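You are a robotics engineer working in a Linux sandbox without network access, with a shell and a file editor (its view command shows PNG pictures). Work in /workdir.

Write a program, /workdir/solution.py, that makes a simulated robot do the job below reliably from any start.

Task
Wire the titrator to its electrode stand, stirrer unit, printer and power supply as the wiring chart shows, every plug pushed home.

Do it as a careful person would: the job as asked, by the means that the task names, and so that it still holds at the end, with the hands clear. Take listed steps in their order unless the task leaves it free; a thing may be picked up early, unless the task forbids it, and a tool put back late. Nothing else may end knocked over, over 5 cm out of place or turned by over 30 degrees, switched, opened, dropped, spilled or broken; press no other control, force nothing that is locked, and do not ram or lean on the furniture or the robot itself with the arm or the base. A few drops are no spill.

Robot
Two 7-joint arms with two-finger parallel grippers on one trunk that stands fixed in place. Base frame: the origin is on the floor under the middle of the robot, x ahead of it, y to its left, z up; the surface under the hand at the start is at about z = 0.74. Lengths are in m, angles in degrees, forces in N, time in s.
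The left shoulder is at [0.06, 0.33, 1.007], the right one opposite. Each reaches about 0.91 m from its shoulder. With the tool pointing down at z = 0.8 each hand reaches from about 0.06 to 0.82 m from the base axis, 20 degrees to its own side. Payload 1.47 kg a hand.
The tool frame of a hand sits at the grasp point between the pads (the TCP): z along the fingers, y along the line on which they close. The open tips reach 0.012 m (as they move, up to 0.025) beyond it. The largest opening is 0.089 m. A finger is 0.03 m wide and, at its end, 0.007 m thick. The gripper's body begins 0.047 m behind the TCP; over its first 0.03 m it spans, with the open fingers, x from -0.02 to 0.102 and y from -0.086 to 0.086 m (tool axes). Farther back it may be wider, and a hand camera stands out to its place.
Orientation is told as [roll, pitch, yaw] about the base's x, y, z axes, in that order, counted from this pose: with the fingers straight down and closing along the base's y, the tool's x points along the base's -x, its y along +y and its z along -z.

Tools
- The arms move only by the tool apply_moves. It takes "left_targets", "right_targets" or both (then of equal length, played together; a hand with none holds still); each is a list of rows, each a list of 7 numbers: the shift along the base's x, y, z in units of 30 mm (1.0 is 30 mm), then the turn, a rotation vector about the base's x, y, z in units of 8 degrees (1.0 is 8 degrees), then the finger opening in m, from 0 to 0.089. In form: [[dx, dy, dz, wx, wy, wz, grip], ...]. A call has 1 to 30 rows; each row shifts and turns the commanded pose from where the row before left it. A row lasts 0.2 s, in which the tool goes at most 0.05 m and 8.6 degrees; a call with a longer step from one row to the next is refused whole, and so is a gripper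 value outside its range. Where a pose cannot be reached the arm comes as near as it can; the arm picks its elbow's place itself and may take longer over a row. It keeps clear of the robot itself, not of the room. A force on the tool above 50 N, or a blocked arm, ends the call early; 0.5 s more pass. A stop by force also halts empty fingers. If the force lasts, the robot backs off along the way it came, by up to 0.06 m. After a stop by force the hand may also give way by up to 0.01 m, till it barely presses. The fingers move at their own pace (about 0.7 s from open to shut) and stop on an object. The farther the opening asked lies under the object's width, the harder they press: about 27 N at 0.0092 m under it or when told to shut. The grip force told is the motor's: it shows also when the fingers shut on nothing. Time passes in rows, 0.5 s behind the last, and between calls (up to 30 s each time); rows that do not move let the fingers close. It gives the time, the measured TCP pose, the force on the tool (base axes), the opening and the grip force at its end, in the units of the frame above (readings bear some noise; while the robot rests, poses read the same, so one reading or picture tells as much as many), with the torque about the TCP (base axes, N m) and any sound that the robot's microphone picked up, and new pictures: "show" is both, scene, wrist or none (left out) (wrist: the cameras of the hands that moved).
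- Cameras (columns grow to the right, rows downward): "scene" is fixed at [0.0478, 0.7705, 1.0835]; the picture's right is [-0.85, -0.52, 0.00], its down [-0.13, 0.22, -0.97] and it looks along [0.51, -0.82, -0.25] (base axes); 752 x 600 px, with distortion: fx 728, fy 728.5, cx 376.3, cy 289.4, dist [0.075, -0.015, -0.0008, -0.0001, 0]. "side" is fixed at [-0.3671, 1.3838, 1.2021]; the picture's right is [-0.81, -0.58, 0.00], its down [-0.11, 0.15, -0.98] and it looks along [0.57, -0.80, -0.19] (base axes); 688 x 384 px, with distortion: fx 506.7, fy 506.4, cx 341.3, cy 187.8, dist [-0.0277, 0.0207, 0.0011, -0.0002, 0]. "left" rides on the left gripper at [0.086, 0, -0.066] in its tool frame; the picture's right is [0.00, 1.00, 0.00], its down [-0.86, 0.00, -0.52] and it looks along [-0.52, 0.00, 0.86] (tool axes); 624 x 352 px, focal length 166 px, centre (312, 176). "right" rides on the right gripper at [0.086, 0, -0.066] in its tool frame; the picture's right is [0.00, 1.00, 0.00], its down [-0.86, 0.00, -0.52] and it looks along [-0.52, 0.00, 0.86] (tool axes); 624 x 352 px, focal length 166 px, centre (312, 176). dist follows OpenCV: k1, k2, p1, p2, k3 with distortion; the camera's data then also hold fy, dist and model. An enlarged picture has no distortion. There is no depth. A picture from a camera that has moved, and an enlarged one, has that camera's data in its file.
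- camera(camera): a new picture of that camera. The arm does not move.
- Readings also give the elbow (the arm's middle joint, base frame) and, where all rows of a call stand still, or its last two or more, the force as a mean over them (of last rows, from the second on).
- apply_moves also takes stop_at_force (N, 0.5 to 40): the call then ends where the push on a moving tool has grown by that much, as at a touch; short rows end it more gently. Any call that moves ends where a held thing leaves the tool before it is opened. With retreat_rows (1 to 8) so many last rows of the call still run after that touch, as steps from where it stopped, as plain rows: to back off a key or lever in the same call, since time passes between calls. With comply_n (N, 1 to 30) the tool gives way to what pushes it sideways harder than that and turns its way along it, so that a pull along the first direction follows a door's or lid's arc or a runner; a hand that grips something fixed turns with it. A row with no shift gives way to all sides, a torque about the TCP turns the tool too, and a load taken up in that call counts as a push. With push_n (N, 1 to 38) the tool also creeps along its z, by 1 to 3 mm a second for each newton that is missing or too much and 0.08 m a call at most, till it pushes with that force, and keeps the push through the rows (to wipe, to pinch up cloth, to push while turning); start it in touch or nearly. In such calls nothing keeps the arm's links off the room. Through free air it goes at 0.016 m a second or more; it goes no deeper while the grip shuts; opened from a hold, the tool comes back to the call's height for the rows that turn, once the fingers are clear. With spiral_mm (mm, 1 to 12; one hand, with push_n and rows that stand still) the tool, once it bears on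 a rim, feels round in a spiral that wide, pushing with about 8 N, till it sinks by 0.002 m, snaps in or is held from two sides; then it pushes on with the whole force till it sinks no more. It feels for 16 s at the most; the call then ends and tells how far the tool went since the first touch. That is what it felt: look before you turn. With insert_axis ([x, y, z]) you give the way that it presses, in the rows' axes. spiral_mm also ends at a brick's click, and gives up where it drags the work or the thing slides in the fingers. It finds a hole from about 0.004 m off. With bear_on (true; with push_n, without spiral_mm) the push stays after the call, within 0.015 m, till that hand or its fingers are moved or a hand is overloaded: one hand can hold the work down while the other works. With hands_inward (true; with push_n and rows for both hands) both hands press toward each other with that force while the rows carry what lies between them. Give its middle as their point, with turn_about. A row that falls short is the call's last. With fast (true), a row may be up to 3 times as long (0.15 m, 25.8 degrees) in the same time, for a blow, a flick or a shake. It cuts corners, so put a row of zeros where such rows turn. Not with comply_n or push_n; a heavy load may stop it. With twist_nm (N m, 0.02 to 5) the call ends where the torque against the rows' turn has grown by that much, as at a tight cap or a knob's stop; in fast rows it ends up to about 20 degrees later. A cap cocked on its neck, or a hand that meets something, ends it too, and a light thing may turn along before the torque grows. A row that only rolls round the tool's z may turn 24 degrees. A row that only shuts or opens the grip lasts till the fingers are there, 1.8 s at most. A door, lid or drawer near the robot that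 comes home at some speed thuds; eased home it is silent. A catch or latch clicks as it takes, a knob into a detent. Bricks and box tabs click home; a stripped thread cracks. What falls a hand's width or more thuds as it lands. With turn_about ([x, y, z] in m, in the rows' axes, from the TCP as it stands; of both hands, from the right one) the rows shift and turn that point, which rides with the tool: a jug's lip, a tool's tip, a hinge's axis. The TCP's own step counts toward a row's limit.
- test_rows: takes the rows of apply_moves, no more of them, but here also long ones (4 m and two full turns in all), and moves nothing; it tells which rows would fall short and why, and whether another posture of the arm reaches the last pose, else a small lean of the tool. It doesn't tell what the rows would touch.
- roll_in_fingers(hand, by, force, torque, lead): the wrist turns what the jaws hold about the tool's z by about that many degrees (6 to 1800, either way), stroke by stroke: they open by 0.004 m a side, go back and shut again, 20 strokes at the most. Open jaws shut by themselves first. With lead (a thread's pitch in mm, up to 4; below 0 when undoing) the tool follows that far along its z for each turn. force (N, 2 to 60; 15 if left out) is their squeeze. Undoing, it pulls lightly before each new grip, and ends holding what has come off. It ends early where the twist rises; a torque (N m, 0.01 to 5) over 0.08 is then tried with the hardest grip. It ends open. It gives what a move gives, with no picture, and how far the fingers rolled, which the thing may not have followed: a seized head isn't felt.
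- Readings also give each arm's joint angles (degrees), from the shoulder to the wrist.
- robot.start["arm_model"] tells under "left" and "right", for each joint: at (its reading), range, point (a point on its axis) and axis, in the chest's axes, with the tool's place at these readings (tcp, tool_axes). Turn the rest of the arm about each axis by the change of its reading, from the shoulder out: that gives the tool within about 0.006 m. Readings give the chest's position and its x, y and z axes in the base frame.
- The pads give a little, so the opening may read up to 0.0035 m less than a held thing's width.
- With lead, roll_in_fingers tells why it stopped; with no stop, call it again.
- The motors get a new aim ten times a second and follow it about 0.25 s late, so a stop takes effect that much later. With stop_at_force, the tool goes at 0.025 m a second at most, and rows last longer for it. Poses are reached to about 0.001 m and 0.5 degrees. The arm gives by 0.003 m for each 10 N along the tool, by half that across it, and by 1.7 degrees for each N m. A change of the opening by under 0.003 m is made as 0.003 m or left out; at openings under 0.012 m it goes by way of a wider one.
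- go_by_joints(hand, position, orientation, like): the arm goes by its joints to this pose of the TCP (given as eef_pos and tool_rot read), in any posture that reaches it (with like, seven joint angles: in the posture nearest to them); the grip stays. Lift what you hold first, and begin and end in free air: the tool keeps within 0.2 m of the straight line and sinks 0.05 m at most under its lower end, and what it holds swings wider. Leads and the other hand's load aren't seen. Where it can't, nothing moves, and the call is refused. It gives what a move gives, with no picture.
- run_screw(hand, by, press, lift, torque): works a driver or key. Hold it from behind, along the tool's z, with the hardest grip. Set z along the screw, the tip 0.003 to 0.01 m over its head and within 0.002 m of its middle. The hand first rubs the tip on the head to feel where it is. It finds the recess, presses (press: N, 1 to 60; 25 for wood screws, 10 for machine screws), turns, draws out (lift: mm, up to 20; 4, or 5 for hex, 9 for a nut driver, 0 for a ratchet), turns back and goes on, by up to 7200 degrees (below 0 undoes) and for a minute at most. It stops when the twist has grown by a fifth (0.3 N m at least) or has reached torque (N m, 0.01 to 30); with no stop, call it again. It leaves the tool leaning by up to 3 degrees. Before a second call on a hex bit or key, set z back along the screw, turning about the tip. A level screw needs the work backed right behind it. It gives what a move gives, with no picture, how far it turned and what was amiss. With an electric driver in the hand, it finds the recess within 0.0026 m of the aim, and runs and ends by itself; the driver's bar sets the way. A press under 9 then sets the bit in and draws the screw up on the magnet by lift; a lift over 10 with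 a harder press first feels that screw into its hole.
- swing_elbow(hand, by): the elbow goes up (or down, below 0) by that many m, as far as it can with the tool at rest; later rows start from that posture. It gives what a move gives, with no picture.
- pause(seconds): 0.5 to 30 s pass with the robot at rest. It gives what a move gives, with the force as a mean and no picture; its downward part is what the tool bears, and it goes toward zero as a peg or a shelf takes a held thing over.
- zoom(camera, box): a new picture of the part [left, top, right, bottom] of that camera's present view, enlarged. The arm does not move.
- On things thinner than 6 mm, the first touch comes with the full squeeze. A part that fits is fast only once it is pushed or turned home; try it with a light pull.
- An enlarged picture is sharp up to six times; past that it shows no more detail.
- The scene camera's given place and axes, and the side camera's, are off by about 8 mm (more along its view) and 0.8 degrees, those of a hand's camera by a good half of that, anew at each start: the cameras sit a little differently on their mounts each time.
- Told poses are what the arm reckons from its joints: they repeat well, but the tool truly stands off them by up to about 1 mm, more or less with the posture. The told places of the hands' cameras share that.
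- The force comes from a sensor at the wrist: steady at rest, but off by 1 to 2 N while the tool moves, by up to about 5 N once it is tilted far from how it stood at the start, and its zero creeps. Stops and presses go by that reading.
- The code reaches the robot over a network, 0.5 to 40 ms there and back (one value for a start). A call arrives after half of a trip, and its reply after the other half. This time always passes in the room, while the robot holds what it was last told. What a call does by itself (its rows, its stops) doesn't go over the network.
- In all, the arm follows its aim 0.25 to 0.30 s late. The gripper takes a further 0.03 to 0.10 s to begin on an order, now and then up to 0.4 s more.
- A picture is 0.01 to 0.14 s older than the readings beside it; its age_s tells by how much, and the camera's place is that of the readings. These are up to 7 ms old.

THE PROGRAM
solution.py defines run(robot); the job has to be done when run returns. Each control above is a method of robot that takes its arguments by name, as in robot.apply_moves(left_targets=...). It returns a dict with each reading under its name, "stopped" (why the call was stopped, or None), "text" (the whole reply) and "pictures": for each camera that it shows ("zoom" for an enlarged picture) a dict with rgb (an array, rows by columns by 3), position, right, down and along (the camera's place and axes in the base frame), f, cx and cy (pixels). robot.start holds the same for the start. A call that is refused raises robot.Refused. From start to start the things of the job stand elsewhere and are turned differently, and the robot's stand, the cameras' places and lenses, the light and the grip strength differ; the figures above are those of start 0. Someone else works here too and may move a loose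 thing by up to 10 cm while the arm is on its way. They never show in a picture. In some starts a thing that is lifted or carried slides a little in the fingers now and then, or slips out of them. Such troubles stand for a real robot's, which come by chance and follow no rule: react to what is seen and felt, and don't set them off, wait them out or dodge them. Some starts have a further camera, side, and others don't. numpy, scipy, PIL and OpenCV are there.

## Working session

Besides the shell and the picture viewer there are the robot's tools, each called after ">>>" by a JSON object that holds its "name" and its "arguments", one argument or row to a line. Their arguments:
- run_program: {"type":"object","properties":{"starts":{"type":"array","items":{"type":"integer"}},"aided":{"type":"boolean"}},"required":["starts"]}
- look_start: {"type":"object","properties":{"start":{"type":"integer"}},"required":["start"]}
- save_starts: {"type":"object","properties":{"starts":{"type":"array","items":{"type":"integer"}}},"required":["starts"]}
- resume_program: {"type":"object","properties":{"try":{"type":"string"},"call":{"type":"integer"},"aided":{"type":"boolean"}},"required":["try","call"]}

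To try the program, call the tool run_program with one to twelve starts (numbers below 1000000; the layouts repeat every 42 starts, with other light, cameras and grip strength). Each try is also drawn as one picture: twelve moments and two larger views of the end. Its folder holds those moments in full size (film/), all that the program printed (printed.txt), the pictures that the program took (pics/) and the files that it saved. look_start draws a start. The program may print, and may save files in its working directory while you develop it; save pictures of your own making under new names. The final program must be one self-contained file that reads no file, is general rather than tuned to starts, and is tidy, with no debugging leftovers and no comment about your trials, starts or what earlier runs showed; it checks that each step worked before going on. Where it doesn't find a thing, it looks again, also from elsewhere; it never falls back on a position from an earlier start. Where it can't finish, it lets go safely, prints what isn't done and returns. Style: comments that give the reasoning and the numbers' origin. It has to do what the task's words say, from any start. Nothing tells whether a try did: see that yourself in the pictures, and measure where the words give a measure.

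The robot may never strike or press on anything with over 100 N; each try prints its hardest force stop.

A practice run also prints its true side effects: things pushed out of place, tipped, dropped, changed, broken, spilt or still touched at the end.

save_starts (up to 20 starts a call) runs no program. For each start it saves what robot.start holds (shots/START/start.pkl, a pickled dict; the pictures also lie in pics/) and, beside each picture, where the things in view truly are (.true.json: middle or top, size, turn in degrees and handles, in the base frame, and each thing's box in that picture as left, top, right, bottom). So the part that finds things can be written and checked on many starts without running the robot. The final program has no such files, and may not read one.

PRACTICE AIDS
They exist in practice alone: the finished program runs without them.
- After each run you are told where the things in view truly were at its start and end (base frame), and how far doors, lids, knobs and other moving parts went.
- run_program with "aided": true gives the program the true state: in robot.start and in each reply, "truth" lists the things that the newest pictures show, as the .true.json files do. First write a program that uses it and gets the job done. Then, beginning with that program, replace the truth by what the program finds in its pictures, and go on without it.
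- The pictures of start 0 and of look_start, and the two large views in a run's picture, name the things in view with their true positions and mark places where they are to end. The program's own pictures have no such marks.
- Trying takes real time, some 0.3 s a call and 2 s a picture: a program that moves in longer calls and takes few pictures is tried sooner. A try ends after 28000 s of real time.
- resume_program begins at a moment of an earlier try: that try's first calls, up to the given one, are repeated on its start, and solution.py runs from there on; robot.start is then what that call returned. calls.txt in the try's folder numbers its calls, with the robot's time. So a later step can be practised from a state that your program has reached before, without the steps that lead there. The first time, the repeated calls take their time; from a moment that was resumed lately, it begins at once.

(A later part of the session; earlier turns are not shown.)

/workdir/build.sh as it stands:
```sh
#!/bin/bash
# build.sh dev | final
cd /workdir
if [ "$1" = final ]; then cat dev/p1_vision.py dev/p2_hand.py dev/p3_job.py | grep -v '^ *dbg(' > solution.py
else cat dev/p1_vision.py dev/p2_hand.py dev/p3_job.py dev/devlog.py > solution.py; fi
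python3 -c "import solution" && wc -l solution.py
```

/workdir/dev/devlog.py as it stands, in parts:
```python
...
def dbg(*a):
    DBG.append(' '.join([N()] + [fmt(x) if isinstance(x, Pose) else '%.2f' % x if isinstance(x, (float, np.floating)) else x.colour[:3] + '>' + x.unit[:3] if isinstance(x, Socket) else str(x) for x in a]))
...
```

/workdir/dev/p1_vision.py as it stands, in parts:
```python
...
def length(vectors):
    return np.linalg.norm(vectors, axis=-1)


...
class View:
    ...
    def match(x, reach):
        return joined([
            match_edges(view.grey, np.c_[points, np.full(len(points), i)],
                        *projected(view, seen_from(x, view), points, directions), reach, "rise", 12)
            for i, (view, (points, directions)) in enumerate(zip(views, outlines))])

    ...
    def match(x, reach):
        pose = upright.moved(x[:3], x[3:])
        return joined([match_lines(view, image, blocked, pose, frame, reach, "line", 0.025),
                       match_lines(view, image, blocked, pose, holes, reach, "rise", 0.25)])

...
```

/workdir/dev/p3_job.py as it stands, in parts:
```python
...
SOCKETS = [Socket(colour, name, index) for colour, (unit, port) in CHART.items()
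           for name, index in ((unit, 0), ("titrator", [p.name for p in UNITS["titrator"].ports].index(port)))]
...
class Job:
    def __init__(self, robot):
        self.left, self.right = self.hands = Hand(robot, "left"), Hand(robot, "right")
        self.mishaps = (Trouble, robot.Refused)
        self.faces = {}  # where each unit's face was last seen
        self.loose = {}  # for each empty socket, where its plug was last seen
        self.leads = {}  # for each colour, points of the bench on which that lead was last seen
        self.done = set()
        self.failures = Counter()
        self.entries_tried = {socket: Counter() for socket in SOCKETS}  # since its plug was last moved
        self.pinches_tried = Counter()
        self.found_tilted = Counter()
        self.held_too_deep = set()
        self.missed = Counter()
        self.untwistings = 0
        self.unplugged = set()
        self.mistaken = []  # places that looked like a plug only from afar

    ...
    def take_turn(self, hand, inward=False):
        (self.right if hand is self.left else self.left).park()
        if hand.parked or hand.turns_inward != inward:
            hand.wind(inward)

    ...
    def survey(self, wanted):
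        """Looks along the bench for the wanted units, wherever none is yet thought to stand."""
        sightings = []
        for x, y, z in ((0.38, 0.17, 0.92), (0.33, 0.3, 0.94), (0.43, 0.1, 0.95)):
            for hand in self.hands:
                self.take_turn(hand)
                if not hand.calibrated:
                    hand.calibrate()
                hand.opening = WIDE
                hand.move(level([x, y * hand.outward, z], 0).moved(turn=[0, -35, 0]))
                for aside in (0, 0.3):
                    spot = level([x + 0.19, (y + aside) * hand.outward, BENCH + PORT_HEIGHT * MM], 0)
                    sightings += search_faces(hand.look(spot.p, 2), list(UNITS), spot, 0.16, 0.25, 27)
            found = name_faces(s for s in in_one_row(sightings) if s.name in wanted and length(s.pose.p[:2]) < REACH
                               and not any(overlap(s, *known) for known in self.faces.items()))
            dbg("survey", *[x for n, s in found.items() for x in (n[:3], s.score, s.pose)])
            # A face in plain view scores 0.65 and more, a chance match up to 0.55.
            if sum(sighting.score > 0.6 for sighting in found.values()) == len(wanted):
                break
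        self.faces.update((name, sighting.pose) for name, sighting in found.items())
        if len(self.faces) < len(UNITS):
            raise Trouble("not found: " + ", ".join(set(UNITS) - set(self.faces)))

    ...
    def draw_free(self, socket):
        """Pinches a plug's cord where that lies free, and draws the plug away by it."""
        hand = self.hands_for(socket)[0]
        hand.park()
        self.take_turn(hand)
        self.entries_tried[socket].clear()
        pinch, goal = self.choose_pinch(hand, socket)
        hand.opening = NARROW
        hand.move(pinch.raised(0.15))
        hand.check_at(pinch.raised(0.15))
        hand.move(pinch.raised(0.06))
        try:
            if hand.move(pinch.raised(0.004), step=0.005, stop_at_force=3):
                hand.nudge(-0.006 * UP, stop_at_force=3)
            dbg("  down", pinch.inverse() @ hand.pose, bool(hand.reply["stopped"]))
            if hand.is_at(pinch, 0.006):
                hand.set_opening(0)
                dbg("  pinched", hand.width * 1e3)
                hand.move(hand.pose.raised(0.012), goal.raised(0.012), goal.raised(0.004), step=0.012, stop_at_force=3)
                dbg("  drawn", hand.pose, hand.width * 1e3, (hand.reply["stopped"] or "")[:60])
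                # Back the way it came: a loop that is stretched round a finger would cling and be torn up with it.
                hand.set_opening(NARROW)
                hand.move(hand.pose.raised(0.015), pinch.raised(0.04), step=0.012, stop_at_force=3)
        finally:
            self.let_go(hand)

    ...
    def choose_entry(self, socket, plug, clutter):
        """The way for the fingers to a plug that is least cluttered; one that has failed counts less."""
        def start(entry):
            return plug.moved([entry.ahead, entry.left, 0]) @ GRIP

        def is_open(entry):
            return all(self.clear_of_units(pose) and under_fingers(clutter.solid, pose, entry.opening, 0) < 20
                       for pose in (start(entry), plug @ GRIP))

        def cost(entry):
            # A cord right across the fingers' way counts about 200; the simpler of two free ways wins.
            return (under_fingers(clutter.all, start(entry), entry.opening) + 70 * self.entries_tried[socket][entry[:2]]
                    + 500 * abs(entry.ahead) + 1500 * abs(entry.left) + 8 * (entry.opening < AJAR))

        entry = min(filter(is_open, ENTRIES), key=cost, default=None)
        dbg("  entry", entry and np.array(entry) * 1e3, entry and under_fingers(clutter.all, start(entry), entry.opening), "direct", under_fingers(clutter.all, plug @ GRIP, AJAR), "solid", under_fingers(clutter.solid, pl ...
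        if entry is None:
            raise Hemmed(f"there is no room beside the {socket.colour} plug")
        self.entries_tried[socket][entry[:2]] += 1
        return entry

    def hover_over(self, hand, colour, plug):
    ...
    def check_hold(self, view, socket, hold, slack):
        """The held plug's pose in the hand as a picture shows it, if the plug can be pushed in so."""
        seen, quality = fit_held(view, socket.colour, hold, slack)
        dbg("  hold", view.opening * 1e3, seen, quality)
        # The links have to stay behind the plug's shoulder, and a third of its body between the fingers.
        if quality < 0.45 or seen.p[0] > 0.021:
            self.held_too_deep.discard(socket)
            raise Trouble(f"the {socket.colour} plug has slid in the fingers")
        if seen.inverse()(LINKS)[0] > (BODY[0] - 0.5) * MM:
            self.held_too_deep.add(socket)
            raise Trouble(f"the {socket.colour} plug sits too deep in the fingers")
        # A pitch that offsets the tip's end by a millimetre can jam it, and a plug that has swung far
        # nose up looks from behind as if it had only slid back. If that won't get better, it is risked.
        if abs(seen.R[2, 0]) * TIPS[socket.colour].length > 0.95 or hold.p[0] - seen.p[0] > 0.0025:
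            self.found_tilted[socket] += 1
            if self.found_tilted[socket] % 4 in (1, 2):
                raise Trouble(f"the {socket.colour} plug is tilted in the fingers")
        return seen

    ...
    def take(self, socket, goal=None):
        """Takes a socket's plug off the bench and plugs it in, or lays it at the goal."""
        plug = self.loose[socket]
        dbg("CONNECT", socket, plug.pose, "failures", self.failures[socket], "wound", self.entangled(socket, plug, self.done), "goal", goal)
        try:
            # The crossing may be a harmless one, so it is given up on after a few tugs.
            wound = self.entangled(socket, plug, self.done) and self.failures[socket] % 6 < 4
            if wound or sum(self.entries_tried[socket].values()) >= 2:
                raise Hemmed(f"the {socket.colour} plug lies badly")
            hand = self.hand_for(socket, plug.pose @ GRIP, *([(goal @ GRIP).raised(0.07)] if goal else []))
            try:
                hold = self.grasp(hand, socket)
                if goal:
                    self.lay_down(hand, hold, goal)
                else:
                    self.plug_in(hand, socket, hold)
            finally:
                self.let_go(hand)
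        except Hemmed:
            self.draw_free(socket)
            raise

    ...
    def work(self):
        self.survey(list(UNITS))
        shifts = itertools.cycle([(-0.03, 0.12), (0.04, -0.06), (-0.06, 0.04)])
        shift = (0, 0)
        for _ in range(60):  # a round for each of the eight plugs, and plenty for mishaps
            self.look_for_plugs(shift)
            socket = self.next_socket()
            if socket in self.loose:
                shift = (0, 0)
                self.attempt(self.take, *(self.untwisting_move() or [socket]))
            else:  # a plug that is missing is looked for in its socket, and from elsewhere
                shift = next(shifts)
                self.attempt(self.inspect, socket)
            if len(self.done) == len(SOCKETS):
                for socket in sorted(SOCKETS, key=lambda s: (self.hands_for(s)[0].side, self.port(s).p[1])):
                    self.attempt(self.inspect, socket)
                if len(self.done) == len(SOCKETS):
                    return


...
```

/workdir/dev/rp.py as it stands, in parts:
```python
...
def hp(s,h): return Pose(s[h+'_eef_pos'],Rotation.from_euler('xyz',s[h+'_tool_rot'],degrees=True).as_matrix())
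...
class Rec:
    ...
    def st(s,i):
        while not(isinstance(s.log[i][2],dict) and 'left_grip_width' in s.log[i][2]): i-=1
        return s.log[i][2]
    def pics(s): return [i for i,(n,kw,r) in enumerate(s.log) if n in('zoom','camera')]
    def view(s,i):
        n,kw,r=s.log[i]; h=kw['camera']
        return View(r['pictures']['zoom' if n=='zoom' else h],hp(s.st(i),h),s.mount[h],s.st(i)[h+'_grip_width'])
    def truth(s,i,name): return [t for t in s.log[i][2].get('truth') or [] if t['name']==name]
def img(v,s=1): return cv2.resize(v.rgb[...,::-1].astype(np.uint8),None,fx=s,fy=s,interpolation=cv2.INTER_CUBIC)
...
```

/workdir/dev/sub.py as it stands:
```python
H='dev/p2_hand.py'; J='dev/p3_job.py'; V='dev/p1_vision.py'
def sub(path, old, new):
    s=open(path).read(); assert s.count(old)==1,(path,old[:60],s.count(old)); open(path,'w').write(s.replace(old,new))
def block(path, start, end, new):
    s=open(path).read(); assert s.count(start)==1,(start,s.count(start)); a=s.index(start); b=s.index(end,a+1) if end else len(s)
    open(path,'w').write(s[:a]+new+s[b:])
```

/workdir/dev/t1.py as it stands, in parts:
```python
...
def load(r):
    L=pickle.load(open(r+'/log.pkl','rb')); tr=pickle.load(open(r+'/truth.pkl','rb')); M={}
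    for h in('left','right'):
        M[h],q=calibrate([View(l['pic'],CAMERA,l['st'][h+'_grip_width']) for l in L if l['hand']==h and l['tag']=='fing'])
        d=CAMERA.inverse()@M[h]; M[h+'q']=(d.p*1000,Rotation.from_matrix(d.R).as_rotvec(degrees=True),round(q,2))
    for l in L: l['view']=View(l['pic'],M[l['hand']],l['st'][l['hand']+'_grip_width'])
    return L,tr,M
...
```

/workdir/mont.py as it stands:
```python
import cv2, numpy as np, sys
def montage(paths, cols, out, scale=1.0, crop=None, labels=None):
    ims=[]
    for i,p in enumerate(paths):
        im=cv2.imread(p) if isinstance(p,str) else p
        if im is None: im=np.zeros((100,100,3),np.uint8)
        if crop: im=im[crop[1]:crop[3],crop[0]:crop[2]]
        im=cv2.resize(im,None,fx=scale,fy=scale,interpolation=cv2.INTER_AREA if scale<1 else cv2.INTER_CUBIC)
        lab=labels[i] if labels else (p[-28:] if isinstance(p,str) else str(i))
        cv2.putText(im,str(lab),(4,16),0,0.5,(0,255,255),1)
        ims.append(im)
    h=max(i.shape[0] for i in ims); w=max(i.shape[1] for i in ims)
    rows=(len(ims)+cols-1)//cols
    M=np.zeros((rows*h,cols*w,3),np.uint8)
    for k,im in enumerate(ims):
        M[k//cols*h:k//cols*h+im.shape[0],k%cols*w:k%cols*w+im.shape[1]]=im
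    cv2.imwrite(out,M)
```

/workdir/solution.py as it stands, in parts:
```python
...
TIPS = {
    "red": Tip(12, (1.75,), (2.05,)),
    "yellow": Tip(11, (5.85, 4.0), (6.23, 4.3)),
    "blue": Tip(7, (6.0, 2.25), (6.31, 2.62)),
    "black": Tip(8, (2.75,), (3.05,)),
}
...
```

```bash
cd /workdir && awk -F'[][]' '$2>=1122 && $2<=1245' runs/039_start314/dbg.txt | grep -v "wound True\|wound False\|push \|plugs bla\|plugs yel\|plugs blue\|plan\|face\|inspect" | cut -c1-170 | head -56; echo ...; awk -F'[][]' '$2>=630 && $2<=800' runs/039_start314/dbg.txt | grep -v "wound True\|wound False\|push \|plugs bla\|plugs yel\|plugs blue\|plan\|face\|inspect" | cut -c1-170 | head -64
```

```text
[1122] TROUBLE the red plug has slid in the fingers
[1126] plugs red 0.59 [543.0 133.0 746.5|0.0 0.0 90.0] 21
[1126] CONNECT red>ele [543.0 133.0 746.5|0.0 0.0 90.0] failures 30 wound 0 goal None
[1132] above 0.69 [-2.1 -0.1 0.0|0.0 0.0 -3.8] 0.69
[1132] entry [-36. 0. 30.] 0 direct 323 solid 0
[1135] hover [2.7 5.3 0.0|0.0 0.0 -0.0] 0.44
[1137] down [-1.2 -0.7 -0.4|-0.1 0.0 -0.1] False
[1138] light 15.20 0.80
[1139] light 12.00 1.90
[1142] TROUBLE the red plug is not squarely in the fingers
[1146] plugs red 0.56 [535.2 138.0 746.5|0.0 0.0 100.0] 22 0.43 [541.2 117.0 746.5|0.0 0.0 -50.0] 41
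[1146] CONNECT red>ele [535.2 138.0 746.5|0.0 0.0 100.0] failures 31 wound 0 goal None
[1152] above 0.70 [-0.6 -0.7 0.0|0.0 0.0 -2.4] 0.86
[1152] entry [-48. 0. 30.] 0 direct 330 solid 0
[1155] hover [3.0 4.9 0.0|0.0 0.0 0.1] 0.86
[1157] down [0.6 -0.1 -0.3|-0.2 -0.0 0.1] False
[1158] light 14.70 0.40
[1159] light 12.00 0.60
[1162] TROUBLE the red plug is not squarely in the fingers
[1166] plugs red 0.62 [542.8 110.9 746.5|0.0 0.0 80.0] 20
[1166] CONNECT red>ele [542.8 110.9 746.5|0.0 0.0 80.0] failures 32 wound 0 goal None
[1171] DRAW left red>ele [542.8 110.9 746.5|0.0 0.0 80.0] wound 0 at 3 cost 72 [550.9 59.3 765.0|0.0 0.0 126.0] to [514.92 -70.7 746.5]
[1175] down [0.2 -1.9 0.0|-0.3 0.2 0.2] True
[1176] pinched 0.00
[1177] drawn [515.9 -70.0 769.7|-0.3 0.0 126.0] 0.00 
[1181] TROUBLE the red plug lies badly
[1185] plugs red 0.56 [537.6 74.2 746.5|0.0 0.0 110.0] 42 0.51 [538.0 65.7 746.5|0.0 0.0 110.0] 46
[1185] CONNECT red>ele [537.6 74.2 746.5|0.0 0.0 110.0] failures 33 wound 0 goal None
[1191] above 0.70 [-4.3 0.5 0.0|0.0 0.0 1.3] 0.82
[1191] entry [-36. 0. 30.] 14 direct 242 solid 0
[1194] hover [4.4 4.6 0.0|0.0 0.0 -0.1] 0.90
[1196] down [-1.1 0.1 1.0|0.1 0.0 0.1] False
[1197] light 14.70 0.00
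[1198] light 12.00 0.00
[1201] TROUBLE the red plug is not squarely in the fingers
[1205] plugs red 0.57 [530.0 97.8 746.5|0.0 0.0 100.0] 45
[1205] CONNECT red>ele [530.0 97.8 746.5|0.0 0.0 100.0] failures 34 wound 0 goal None
[1211] above 0.69 [-1.7 0.5 0.0|0.0 0.0 1.1] 0.79
[1211] entry [-48. 0. 30.] 0 direct 290 solid 0
[1214] hover [3.4 4.5 0.0|0.0 0.0 -0.3] 0.88
[1216] down [-1.0 0.2 -0.6|-0.3 0.1 0.3] False
[1217] light 15.20 0.00
[1218] light 11.30 0.20
[1221] TROUBLE the red plug is not squarely in the fingers
[1225] plugs red 0.57 [536.7 106.9 746.5|0.0 0.0 110.0] 18
[1225] CONNECT red>ele [536.7 106.9 746.5|0.0 0.0 110.0] failures 35 wound 0 goal None
[1230] DRAW left red>ele [536.7 106.9 746.5|0.0 0.0 110.0] wound 0 at 12 cost 131 [562.2 -14.7 765.0|0.0 0.0 42.0] to [514.92 -104.72 746.5]
[1234] down [0.2 -1.0 -0.1|0.1 -0.1 0.3] True
[1235] pinched 2.80
[1236] drawn [558.6 -22.7 777.0|0.1 -0.1 42.3] 2.80 stopped in row 4 (left hand): the force on the tool changed 
[1240] TROUBLE the red plug lies badly
[1244] plugs red 0.57 [536.9 90.3 746.5|0.0 0.0 110.0] 45
[1244] CONNECT red>ele [536.9 90.3 746.5|0.0 0.0 110.0] failures 36 wound 0 goal None
...
[634] plugs red 0.70 [596.1 160.4 746.5|0.0 0.0 50.0] 43 0.48 [598.3 159.9 746.5|0.0 0.0 60.0] 46
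[634] CONNECT red>ele [596.1 160.4 746.5|0.0 0.0 50.0] failures 9 wound 0 goal None
[640] above 0.77 [-0.8 3.4 0.0|0.0 0.0 -5.6] 0.44
[640] entry [-48. 0. 23.] 8 direct 243 solid 0
[643] hover [2.1 3.3 0.0|0.0 0.0 1.2] 0.18
[645] down [-0.3 0.1 -0.2|0.1 0.1 -0.1] False
[646] light 14.70 0.20
[647] light 11.50 0.10
[650] TROUBLE the red plug is not squarely in the fingers
[654] plugs red 0.74 [610.8 197.2 746.5|0.0 0.0 60.0] 45
[654] CONNECT red>ele [610.8 197.2 746.5|0.0 0.0 60.0] failures 10 wound 0 goal None
[659] DRAW left red>ele [610.8 197.2 746.5|0.0 0.0 60.0] wound 0 at 3 cost 129 [578.2 154.3 765.0|0.0 0.0 66.0] to [474.92 74.26 746.5]
[662] down [-0.6 -0.5 5.9|-0.3 0.0 -0.2] True
[663] pinched 2.80
[664] drawn [502.6 95.9 778.6|-0.2 -0.0 65.7] 2.80 stopped in row 11 (left hand): the force on the tool changed
[668] TROUBLE the red plug lies badly
[672] plugs red 0.80 [553.8 192.3 746.5|0.0 0.0 110.0] 42
[672] CONNECT red>ele [553.8 192.3 746.5|0.0 0.0 110.0] failures 11 wound 0 goal None
[678] above 0.81 [-0.3 2.8 0.0|0.0 0.0 -14.0] 0.77
[678] entry [12. 0. 30.] 0 direct 211 solid 0
[681] hover [5.8 4.8 0.0|0.0 0.0 0.6] 0.28
[683] down [-0.1 0.4 1.5|-0.1 -0.0 0.1] False
[684] light 14.70 0.00
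[685] light 13.10 17.20
[686] width 13.10 [11.1 -0.0 -24.6|0.0 0.0 0.0]
[689] hold 13.10 [9.2 0.8 -23.6|-0.0 -4.0 -0.6] 0.59
[694] hold 12.90 [8.6 0.6 -24.3|0.0 1.7 -0.6] 0.44
[694] lay down [504.9 193.6 746.5|0.0 0.0 0.0]
[700] TROUBLE the red plug has slid in the fingers
[704] plugs red 0.87 [485.8 191.9 746.5|0.0 0.0 30.0] 46
[704] CONNECT red>ele [485.8 191.9 746.5|0.0 0.0 30.0] failures 12 wound 0 goal None
[710] above 0.85 [-0.4 0.3 0.0|0.0 0.0 3.0] 0.50
[710] entry [0. 0. 30.] 0 direct 0 solid 0
[713] hover [0.3 3.0 0.0|0.0 0.0 -1.9] 0.44
[715] down [-0.4 0.6 -0.1|0.2 0.1 -0.0] False
[716] light 16.10 2.40
[717] width 16.10 [11.4 -0.0 -20.5|0.0 0.0 0.0]
[720] hold 16.10 [13.9 -0.0 -21.3|0.1 11.2 -0.1] 0.92
[725] hold 16.10 [11.7 0.0 -23.3|0.1 10.2 0.1] 1.00
[729] touch [5.73 0.2 -0.33] [-1.11 -0.11 -1.5]
[753] eased [29.51 9.71 -5.62] [0.64 -1.96 -3.9]
[753] pushed False 38.04 slid 29.51
[755] lay down [564.9 235.7 746.5|0.0 0.0 0.0]
[761] TROUBLE the red plug does not go home
[765] plugs red 0.61 [565.2 233.2 746.5|0.0 0.0 10.0] 1
[765] CONNECT red>ele [565.2 233.2 746.5|0.0 0.0 10.0] failures 13 wound 0 goal None
[771] above 0.78 [-4.5 -0.8 0.0|0.0 0.0 6.6] 0.46
[771] entry [0. 0. 30.] 0 direct 0 solid 0
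[774] hover [0.0 -1.0 0.0|0.0 0.0 2.8] 0.19
[776] down [-0.1 -0.4 -0.5|-0.2 -0.0 0.0] False
[777] light 18.40 17.10
[780] TROUBLE the red plug is not squarely in the fingers
[784] plugs red 0.58 [569.6 230.2 746.5|0.0 0.0 20.0] 1
[784] CONNECT red>ele [569.6 230.2 746.5|0.0 0.0 20.0] failures 14 wound 0 goal None
[790] above 0.89 [-3.7 -0.8 0.0|0.0 0.0 -1.5] 0.51
[790] entry [-12. 0. 30.] 0 direct 0 solid 0
[793] hover [0.7 0.2 0.0|0.0 0.0 3.3] 0.32
[795] down [-11.3 -0.1 10.6|-0.2 -0.0 0.4] True
[797] TROUBLE the fingers met something beside the red plug
```

```bash
cd /workdir && rm -f v/m1.png && python3 - <<'EOF'
import sys; sys.path.insert(0,'dev')
from rp import *
R=Rec('039_start314'); P=R.pics()
idx=[i for i in P if 1123<=i<=1142 or 1183<=i<=1201]
print(idx)
for i in idx: print(i,[(t['centre'],t['yaw'],t['tilt'],t['foot_top_z']) for t in R.truth(i,'red plug')])
montage([img(R.view(i)) for i in idx],3,'v/m1.png',0.9,labels=idx)
EOF
```

```text
[1124, 1126, 1132, 1135, 1183, 1185, 1191, 1194]
1124 [([0.539, 0.132, 0.748], -4.0, 90, [0.74, 0.755]), ([0.642, 0.04, 0.785], -90.0, 90, [0.778, 0.792])]
1126 [([0.539, 0.132, 0.748], -4.0, 90, [0.74, 0.755]), ([0.642, 0.04, 0.785], -90.0, 90, [0.778, 0.792])]
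1132 [([0.539, 0.132, 0.748], -4.0, 90, [0.74, 0.755]), ([0.642, 0.04, 0.785], -90.0, 90, [0.778, 0.792])]
1135 [([0.539, 0.132, 0.748], -4.0, 90, [0.74, 0.755]), ([0.642, 0.04, 0.785], -90.0, 90, [0.778, 0.792])]
1183 [([0.533, 0.072, 0.746], 21.0, 90, [0.74, 0.753]), ([0.642, 0.04, 0.785], -89.0, 91, [0.778, 0.792])]
1185 [([0.533, 0.072, 0.746], 21.0, 90, [0.74, 0.753]), ([0.642, 0.04, 0.785], -89.0, 91, [0.778, 0.792])]
1191 [([0.533, 0.072, 0.746], 21.0, 90, [0.74, 0.753]), ([0.642, 0.04, 0.785], -89.0, 91, [0.778, 0.792])]
1194 [([0.533, 0.072, 0.746], 21.0, 90, [0.74, 0.753]), ([0.642, 0.04, 0.785], -89.0, 91, [0.778, 0.792])]
```

View /workdir/v/m1.png

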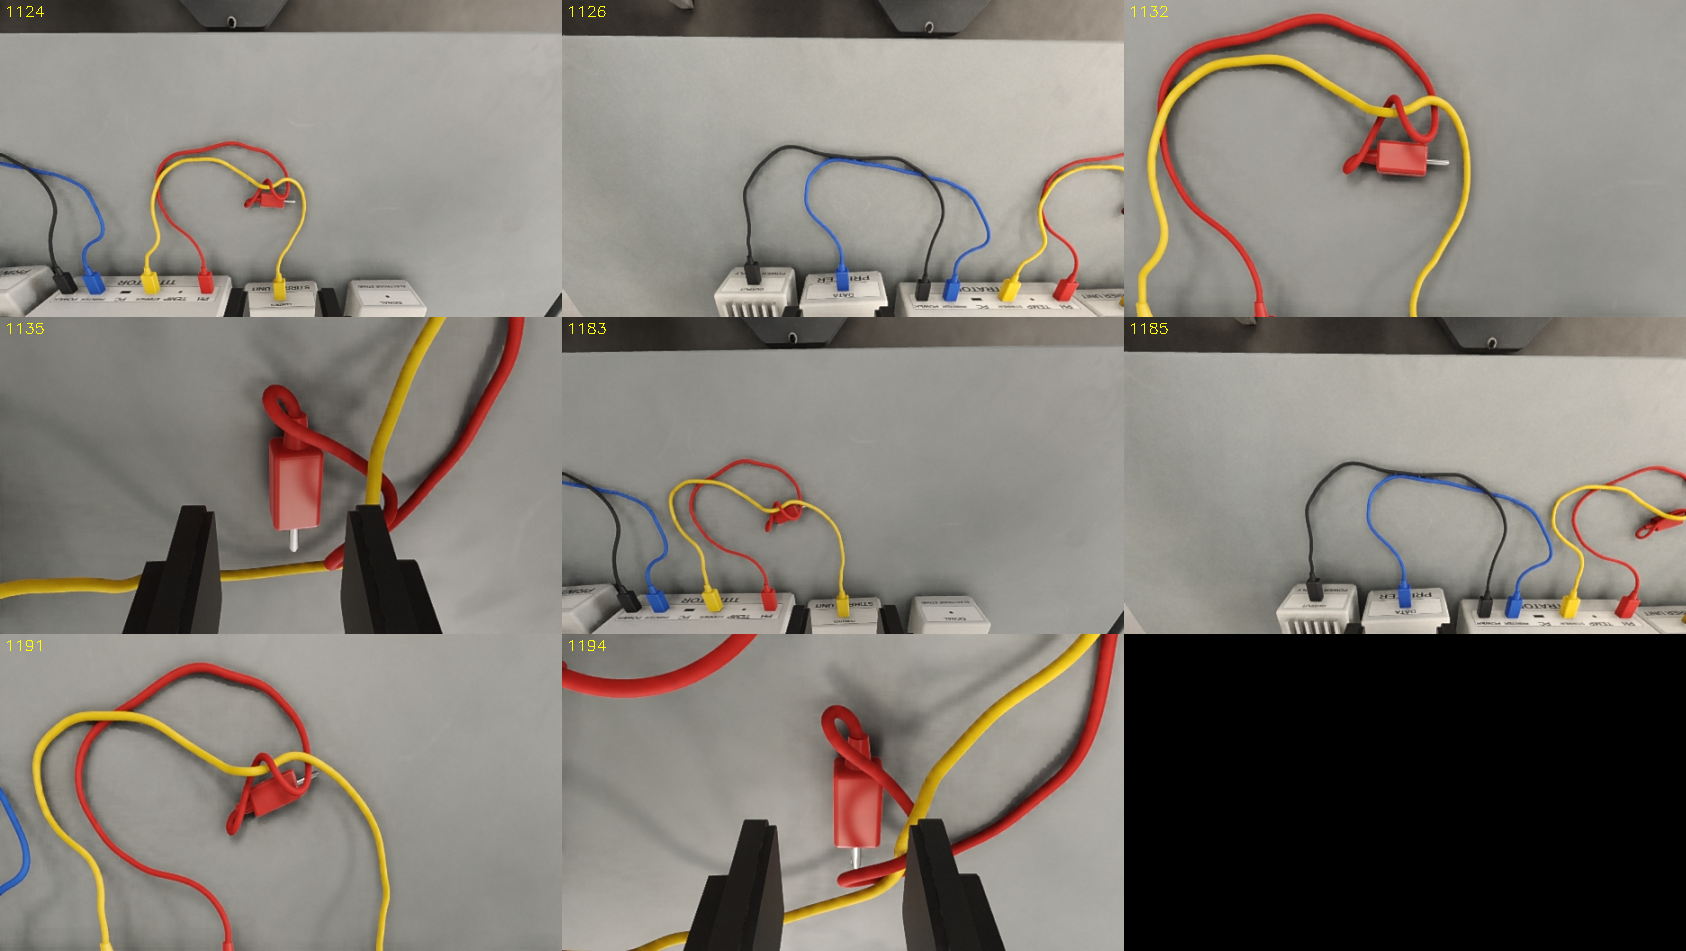

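```bash
cd /workdir && awk -F'[][]' '$2>=20 && $2<=470' runs/039_start314/dbg.txt | grep "CONNECT\|TROUBLE\|DRAW\|entry\|hold\|lay down\| down\|light\|pushed\|plan\|uppers" | cut -c1-150 | head -100
```

```text
[25] plan 5.01 bla>tit blu>tit red>ele yel>tit red>tit yel>sti blu>pri bla>pow
[25] uppers swapped False
[28] uppers red>tit bla>tit swapped False
[28] CONNECT bla>pow [532.4 -83.4 746.5|0.0 0.0 -20.0] failures 0 wound 0 goal [556.0 -157.4 746.5|0.0 0.0 -20.0]
[33] entry [0. 0. 30.] 0 direct 0 solid 0
[38] down [-0.5 -0.2 -0.6|0.2 -0.1 0.1] False
[39] light 16.10 2.40
[40] lay down [556.0 -157.4 746.5|0.0 0.0 -20.0]
[50] plan 5.25 bla>tit red>ele yel>tit red>tit blu>tit yel>sti blu>pri bla>pow
[50] uppers swapped False
[53] uppers red>tit bla>tit swapped False
[53] CONNECT red>tit [590.6 68.7 746.5|0.0 0.0 0.0] failures 0 wound 0 goal [556.0 -84.3 746.5|0.0 0.0 -20.0]
[58] entry [0. 0. 30.] 0 direct 0 solid 0
[63] down [-0.4 -1.1 -0.2|0.0 0.0 0.1] False
[64] light 16.10 2.80
[65] lay down [556.0 -84.3 746.5|0.0 0.0 -20.0]
[75] plan 5.05 red>tit bla>tit blu>tit yel>tit red>ele yel>sti blu>pri bla>pow
[75] uppers swapped False
[75] uppers swapped True
[75] uppers swapped False
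[75] uppers swapped False
[75] CONNECT red>tit [556.3 -82.2 746.5|0.0 0.0 -40.0] failures 0 wound 0 goal None
[83] entry [0. 0. 30.] 0 direct 0 solid 0
[88] down [-0.0 -0.1 -0.1|-0.3 0.1 -0.1] False
[89] light 16.10 2.20
[93] hold 16.10 [10.5 0.0 -20.3|0.0 0.2 -0.1] 1.00
[98] hold 16.10 [10.6 -0.0 -20.3|0.0 0.6 -0.2] 1.00
[106] pushed True 7.80 slid 0.87
[113] plan 4.64 bla>tit blu>tit yel>tit red>ele yel>sti blu>pri bla>pow
[113] CONNECT blu>tit [483.9 -315.4 746.5|0.0 0.0 -10.0] failures 0 wound 0 goal None
[119] entry [0. 0. 30.] 0 direct 0 solid 0
[124] down [-0.3 -0.4 0.3|-0.2 -0.0 0.1] False
[125] light 16.10 2.50
[129] hold 16.10 [10.8 0.1 -20.7|-0.0 0.4 0.0] 0.95
[134] hold 16.10 [10.8 0.0 -20.7|-0.1 0.6 -0.1] 1.00
[144] pushed True 12.21 slid 0.38
[151] plan 6.25 bla>tit yel>tit red>ele yel>sti blu>pri bla>pow
[151] CONNECT yel>tit [608.2 211.3 746.5|0.0 0.0 10.0] failures 0 wound 0 goal None
[157] entry [0. 0. 30.] 0 direct 0 solid 0
[162] down [-1.2 0.2 0.8|0.0 -0.1 0.1] False
[163] light 16.10 2.50
[167] hold 16.10 [11.1 0.0 -21.6|-0.1 0.2 0.1] 1.00
[172] hold 16.10 [11.2 0.1 -21.6|-0.2 0.1 0.2] 1.00
[181] pushed True 14.69 slid 0.54
[188] plan 2.39 bla>pow red>ele yel>sti blu>pri bla>tit
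[188] CONNECT bla>pow [554.3 -157.7 746.5|0.0 0.0 -30.0] failures 0 wound 0 goal None
[194] entry [0. 0. 30.] 0 direct 0 solid 0
[199] down [-0.3 -0.5 -0.7|-0.0 0.1 0.1] False
[200] light 16.10 2.00
[204] hold 16.10 [10.0 -0.0 -19.7|-0.0 -0.6 -0.0] 0.97
[209] hold 16.10 [10.0 -0.0 -19.7|-0.1 -0.5 -0.1] 1.00
[218] pushed True 7.80 slid -0.58
[225] plan 4.99 red>ele yel>sti blu>pri bla>tit
[225] CONNECT red>ele [564.6 -9.3 746.5|0.0 0.0 -10.0] failures 0 wound 0 goal None
[231] entry [0. 32. 30.] 0 direct 201 solid 0
[236] down [0.2 -0.7 8.4|-0.1 -0.1 -0.1] True
[238] TROUBLE the fingers met something beside the red plug
[242] plan 3.98 red>ele yel>sti blu>pri bla>tit
[242] CONNECT red>ele [560.8 -21.4 746.5|0.0 0.0 0.0] failures 1 wound 0 goal None
[248] entry [0. 32. 30.] 0 direct 211 solid 0
[253] down [0.1 -1.1 8.4|-0.1 -0.4 -0.1] True
[255] TROUBLE the fingers met something beside the red plug
[259] plan 4.80 red>ele yel>sti blu>pri bla>tit
[259] CONNECT red>ele [559.7 -31.0 746.5|0.0 0.0 10.0] failures 2 wound 0 goal None
[264] DRAW left red>ele [559.7 -31.0 746.5|0.0 0.0 10.0] wound 0 at 12 cost 48 [459.7 28.2 765.0|0.0 0.0 26.0] to [455.03 138.16 746.5]
[268] down [-0.9 -0.1 -0.1|0.0 0.0 -0.1] True
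[274] TROUBLE the red plug lies badly
[278] plan 3.79 red>ele yel>sti blu>pri bla>tit
[278] CONNECT red>ele [538.2 41.2 746.5|0.0 0.0 -30.0] failures 3 wound 0 goal None
[284] entry [0. 32. 30.] 0 direct 143 solid 0
[289] down [0.3 -0.2 2.5|-0.2 -0.3 -0.1] False
[290] light 16.10 27.70
[295] hold 16.10 [9.6 0.0 -23.3|0.0 -4.7 -0.0] 1.00
[295] lay down [535.0 138.6 746.5|0.0 0.0 0.0]
[301] TROUBLE the red plug is tilted in the fingers
[305] plan 4.33 red>ele yel>sti blu>pri bla>tit
[305] CONNECT red>ele [533.6 120.6 746.5|0.0 0.0 10.0] failures 4 wound 0 goal None
[311] entry [0. 0. 30.] 0 direct 0 solid 0
[316] down [-0.5 -0.4 0.8|-0.2 0.3 -0.3] False
[317] light 16.10 2.40
[321] hold 16.10 [10.7 0.0 -21.3|0.0 0.3 -0.1] 1.00
[326] hold 16.10 [15.4 0.1 -21.9|0.0 15.2 0.1] 0.97
[326] lay down [515.0 252.6 746.5|0.0 0.0 0.0]
[332] TROUBLE the red plug is tilted in the fingers
[336] plan 4.62 red>ele yel>sti blu>pri bla>tit
[336] CONNECT red>ele [523.0 240.0 746.5|0.0 0.0 140.0] failures 5 wound 0 goal None
[342] entry [-36. 0. 30.] 0 direct 175 solid 0
[347] down [-0.2 -0.4 0.3|0.2 0.2 0.0] False
[348] light 15.20 0.50
[349] light 11.50 0.20
[352] TROUBLE the red plug is not squarely in the fingers
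[356] plan 2.48 red>ele yel>sti blu>pri bla>tit
[356] CONNECT red>ele [496.8 250.8 746.5|0.0 0.0 150.0] failures 6 wound 0 goal None
[362] entry [36. 0. 30.] 0 direct 179 solid 0
[367] TROUBLE the red plug has moved
[371] plan 2.13 red>ele yel>sti blu>pri bla>tit
[371] CONNECT red>ele [497.6 251.1 746.5|0.0 0.0 150.0] failures 7 wound 0 goal None
[376] DRAW left red>ele [497.6 251.1 746.5|0.0 0.0 150.0] wound 0 at 2 cost 13 [523.3 219.5 765.0|0.0 0.0 84.0] to [505.03 119.46 746.5]
[380] down [-0.5 0.5 0.2|0.0 -0.1 0.3] True
[386] TROUBLE the red plug lies badly
```

```bash
cd /workdir && rm -f v/m1.png && python3 - <<'EOF'
import sys,re; sys.path.insert(0,'dev')
from rp import *
R=Rec('039_start314'); P=R.pics()
T=open('runs/039_start314/dbg.txt').read().split('\n')
ab=[int(re.match(r'\[(\d+)\]',l)[1]) for l in T if '] above' in l]
con=[int(re.match(r'\[(\d+)\]',l)[1]) for l in T if '] CONNECT' in l]
idx=[[i for i in P if i<=con[0] and R.log[i][1]['camera']=='left'][-1]]+[i for i in ab if 170<i<720 and R.log[i][1]['camera']=='left']
idx=idx[:12]; print(idx)
montage([img(R.view(i)) for i in idx],3,'v/m1.png',0.9,labels=idx)
EOF
```

```text
[28, 231, 248, 284, 311, 342, 362, 396, 415, 513, 640, 678]
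```

View /workdir/v/m1.png

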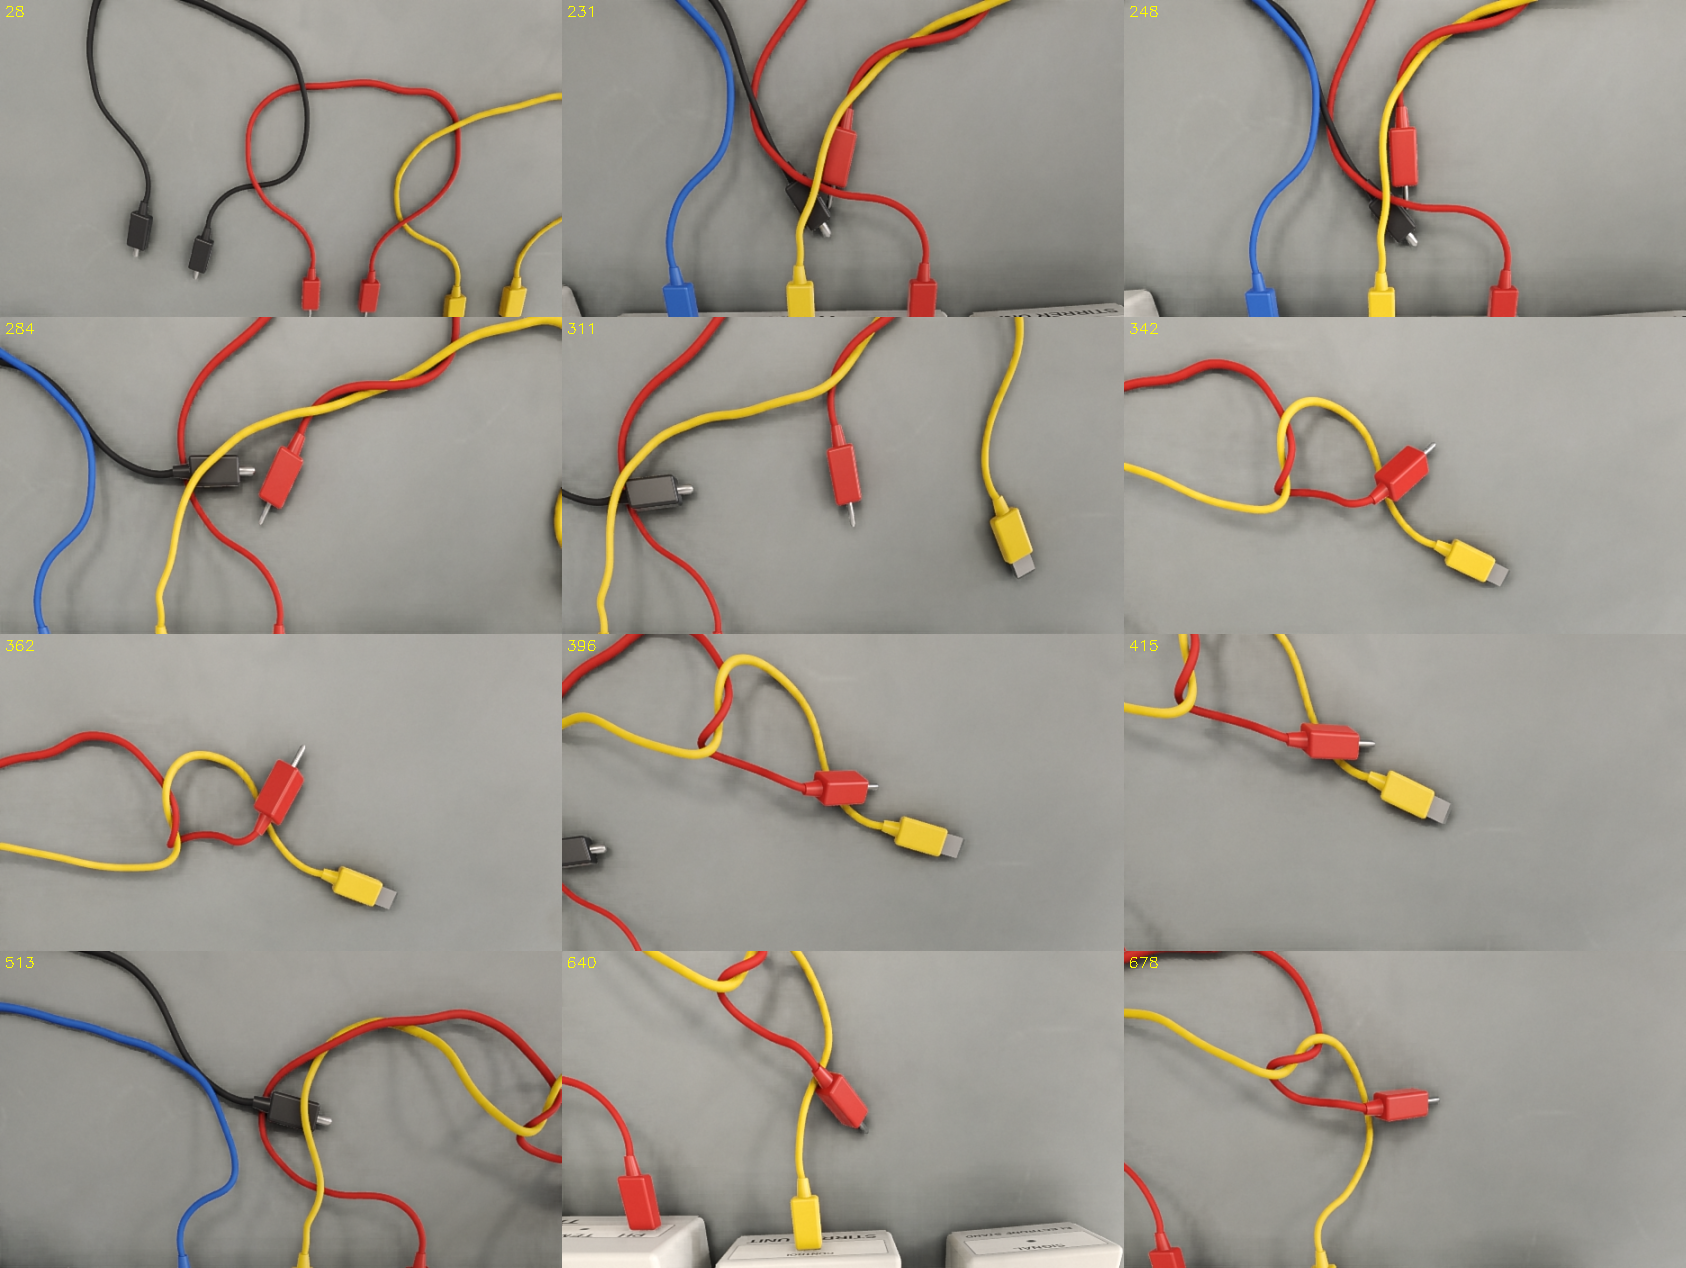

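```bash
cd /workdir && cat > dev/t77.py <<'EOF'
# measured pitch against truth at every hold check
import sys,re; sys.path.insert(0,'dev')
from rp import *
for run in sorted(sum((glob.glob('runs/%s'%r) for r in sys.argv[1:]),[])):
    T=open(run+'/dbg.txt').read().split('\n'); R=None
    for k,l in enumerate(T):
        if 'CONNECT' in l: sock=l.split()[2]
        m=re.match(r'\[(\d+)\] hold (\S+) \[(\S+) (\S+) (\S+)\|(\S+) (\S+) (\S+)\] (\S+)',l)
        if not m: continue
        v=[float(x) for x in m.groups()]
        if abs(v[6])<3.3 or (run.endswith('277') and v[0]>560): continue
        if R is None: R=Rec.__new__(Rec); R.log=pickle.load(open(run+'/calls.pkl','rb'))
        i=int(v[0]); h=R.log[i][1]['camera']; H=hp(R.st(i),h)
        c={'red':'red','yel':'yellow','blu':'blue','bla':'black'}[sock[:3]]
        P=[t for t in R.log[i][2].get('truth') or [] if t['name']==c+' plug']
        if not P: continue
        t=min(P,key=lambda t:length(np.array(t['centre'])-H.p))
        hp_=np.degrees(np.arcsin(-H.R[2,0]))
        res=next((x for x in T[k:k+80] if 'pushed' in x or 'TROUBLE' in x),'')
        print(run[5:],i,sock,'w',v[1],'x',v[2],'z',v[4],'meas',v[6],'true %.1f'%(t['tilt']-90-hp_),'q',v[8],'L' if 'lineup' in T[k+1] else ' ',res.split(' ',1)[1][:36])
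EOF
timeout 200 python3 dev/t77.py '039_start*' '038_start*' '037_start*' | cut -c1-140
```

```text
038_start269 41 blu>tit w 15.8 x 7.8 z -20.9 meas -4.3 true 13.1 q 0.85   TROUBLE the blue plug has slid in th
038_start269 146 yel>tit w 15.8 x 10.2 z -20.7 meas -3.4 true 2.8 q 1.0 L pushed True 10.00 slid 1.14
038_start269 259 yel>sti w 15.8 x 7.8 z -23.5 meas -3.9 true 7.7 q 1.0   TROUBLE the yellow plug has slid in 
038_start270 220 red>tit w 16.0 x 9.8 z -20.5 meas 4.6 true -5.9 q 1.0   pushed True 13.23 slid 2.71
038_start270 225 red>tit w 16.0 x 9.8 z -20.5 meas 4.3 true 2.3 q 1.0 L pushed True 13.23 slid 2.71
038_start272 295 red>ele w 16.0 x 9.9 z -23.3 meas -6.1 true 6.2 q 0.97   TROUBLE the red plug has slid in the
038_start274 598 bla>tit w 15.8 x 10.1 z -20.6 meas -4.8 true -0.6 q 0.86 L pushed True 17.37 slid 0.69
038_start277 190 red>ele w 16.0 x 9.1 z -21.2 meas -4.9 true 6.0 q 1.0   TROUBLE the red plug has slid in the
038_start277 502 bla>tit w 12.7 x 23.2 z -20.7 meas -10.9 true 12.9 q 0.97   TROUBLE the black plug has slid in t
038_start277 531 bla>tit w 12.7 x 8.2 z -17.2 meas -8.5 true 15.0 q 0.9   TROUBLE the black plug has slid in t
038_start277 558 bla>tit w 12.7 x 9.3 z -18.6 meas -8.2 true 13.2 q 0.9   TROUBLE the black plug has slid in t
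038_start278 160 red>tit w 16.5 x 7.6 z -21.2 meas -7.2 true 21.0 q 0.7   TROUBLE the red plug has slid in the
038_start278 404 bla>tit w 15.9 x 9.1 z -20.9 meas -3.4 true 4.0 q 0.95   pushed True 13.06 slid -0.70
038_start278 409 bla>tit w 15.9 x 9.2 z -20.9 meas -3.3 true -2.4 q 1.0 L pushed True 13.06 slid -0.70
038_start279 430 bla>tit w 16.0 x 12.3 z -24.5 meas 5.6 true -9.8 q 0.9   TROUBLE the black plug is tilted in 
038_start279 479 bla>tit w 16.0 x 12.5 z -21.1 meas 5.0 true -10.0 q 0.98   TROUBLE the black plug is tilted in 
038_start279 579 bla>tit w 16.0 x 11.9 z -19.9 meas 5.5 true -10.2 q 0.94   pushed True 17.40 slid 4.05
038_start279 584 bla>tit w 16.0 x 12.0 z -19.9 meas 5.9 true 0.4 q 1.0 L pushed True 17.40 slid 4.05
039_start281 169 bla>pow w 16.0 x 10.4 z -20.5 meas -3.7 true 1.1 q 1.0 L pushed True 8.01 slid -0.11
039_start282 166 yel>tit w 16.0 x 11.1 z -20.6 meas -4.3 true 7.8 q 1.0 L pushed True 8.00 slid 1.53
039_start285 312 bla>tit w 16.1 x 9.4 z -22.9 meas -4.4 true -0.9 q 1.0 L pushed True 8.00 slid -1.21
039_start314 295 red>ele w 16.1 x 9.6 z -23.3 meas -4.7 true 5.2 q 1.0   TROUBLE the red plug is tilted in th
039_start314 326 red>ele w 16.1 x 15.4 z -21.9 meas 15.2 true 5.5 q 0.97   TROUBLE the red plug is tilted in th
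039_start314 689 red>ele w 13.1 x 9.2 z -23.6 meas -4.0 true -37.0 q 0.59   TROUBLE the red plug has slid in the
039_start314 720 red>ele w 16.1 x 13.9 z -21.3 meas 11.2 true -16.1 q 0.92   pushed False 38.04 slid 29.51
039_start314 725 red>ele w 16.1 x 11.7 z -23.3 meas 10.2 true 7.0 q 1.0 L pushed False 38.04 slid 29.51
039_start314 1010 red>ele w 12.9 x 7.1 z -23.9 meas 19.1 true -27.0 q 0.96   TROUBLE the red plug is tilted in th
039_start314 1037 red>ele w 13.1 x 14.4 z -23.4 meas 5.9 true -14.2 q 0.86   TROUBLE the red plug is tilted in th
039_start321 324 blu>tit w 16.0 x 9.8 z -21.1 meas -5.4 true 6.8 q 1.0 L pushed True 8.90 slid -0.94
```

```bash
cd /workdir && cp dev/p3_job.py dev/p3_job_039.py && PYTHONPATH=dev python3 - <<'EOF'
from sub import *
sub(J,'''        self.entries_tried = {socket: Counter() for socket in SOCKETS}  # since its plug was last moved
''','''        self.entries_tried = {socket: Counter() for socket in SOCKETS}  # since its plug was last held
        self.grasps_tried = Counter()  # since it was last moved
''')
sub(J,'''        self.take_turn(hand)
        self.entries_tried[socket].clear()
''','''        self.take_turn(hand)
        self.grasps_tried[socket] = 0
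''')
sub(J,'''        self.entries_tried[socket][entry[:2]] += 1
''','''        self.entries_tried[socket][entry[:2]] += 1
        self.grasps_tried[socket] += 1
''')
sub(J,'''        self.entries_tried[socket].clear()
        hold = ''','''        self.entries_tried[socket].clear()
        self.grasps_tried[socket] = 0
        hold = ''')
sub(J,'''            if wound or sum(self.entries_tried[socket].values()) >= 2:''','''            if wound or self.grasps_tried[socket] >= 2:''')
sub(J,'''        # A pitch that offsets the tip's end by a millimetre can jam it, and a plug that has swung far
        # nose up looks from behind as if it had only slid back. If that won't get better, it is risked.
        if abs(seen.R[2, 0]) * TIPS[socket.colour].length > 0.95 or hold.p[0] - seen.p[0] > 0.0025:
''','''        # Seen from behind, a large pitch measures short, which can jam the tip, and a plug that has swung
        # far nose up looks as if it had only slid back. If that won't get better, it is risked.
        if abs(seen.R[2, 0]) > np.sin(np.radians(6)) or hold.p[0] - seen.p[0] > 0.0025:
''')
sub(J,"for _ in range(60):","for _ in range(50):")
EOF
./build.sh final && python3 dev/unused.py; python3 -c "
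import importlib.util as u
s=u.spec_from_file_location('s','solution.py'); m=u.module_from_spec(s); s.loader.exec_module(m); print('imports ok')"
grep -n "dbg\|truth\|open(" solution.py; grep -n "grasps_tried\|entries_tried" solution.py; cp solution.py dev/final_040.py
```

```text
1783 solution.py
long lines []
['        def is_open(entry):', '        print("Stopped:", trouble)', '            print(f"Not done: the {socket.colour} lead is not plugged into the {socket.unit}.")']
imports ok
1471:        def is_open(entry):
1129:        self.entries_tried = {socket: Counter() for socket in SOCKETS}  # since its plug was last held
1130:        self.grasps_tried = Counter()  # since it was last moved
1419:        self.grasps_tried[socket] = 0
1477:            return (under_fingers(clutter.all, start(entry), entry.opening) + 70 * self.entries_tried[socket][entry[:2]]
1483:        self.entries_tried[socket][entry[:2]] += 1
1484:        self.grasps_tried[socket] += 1
1520:        self.entries_tried[socket].clear()
1521:        self.grasps_tried[socket] = 0
1673:            if wound or self.grasps_tried[socket] >= 2:
```

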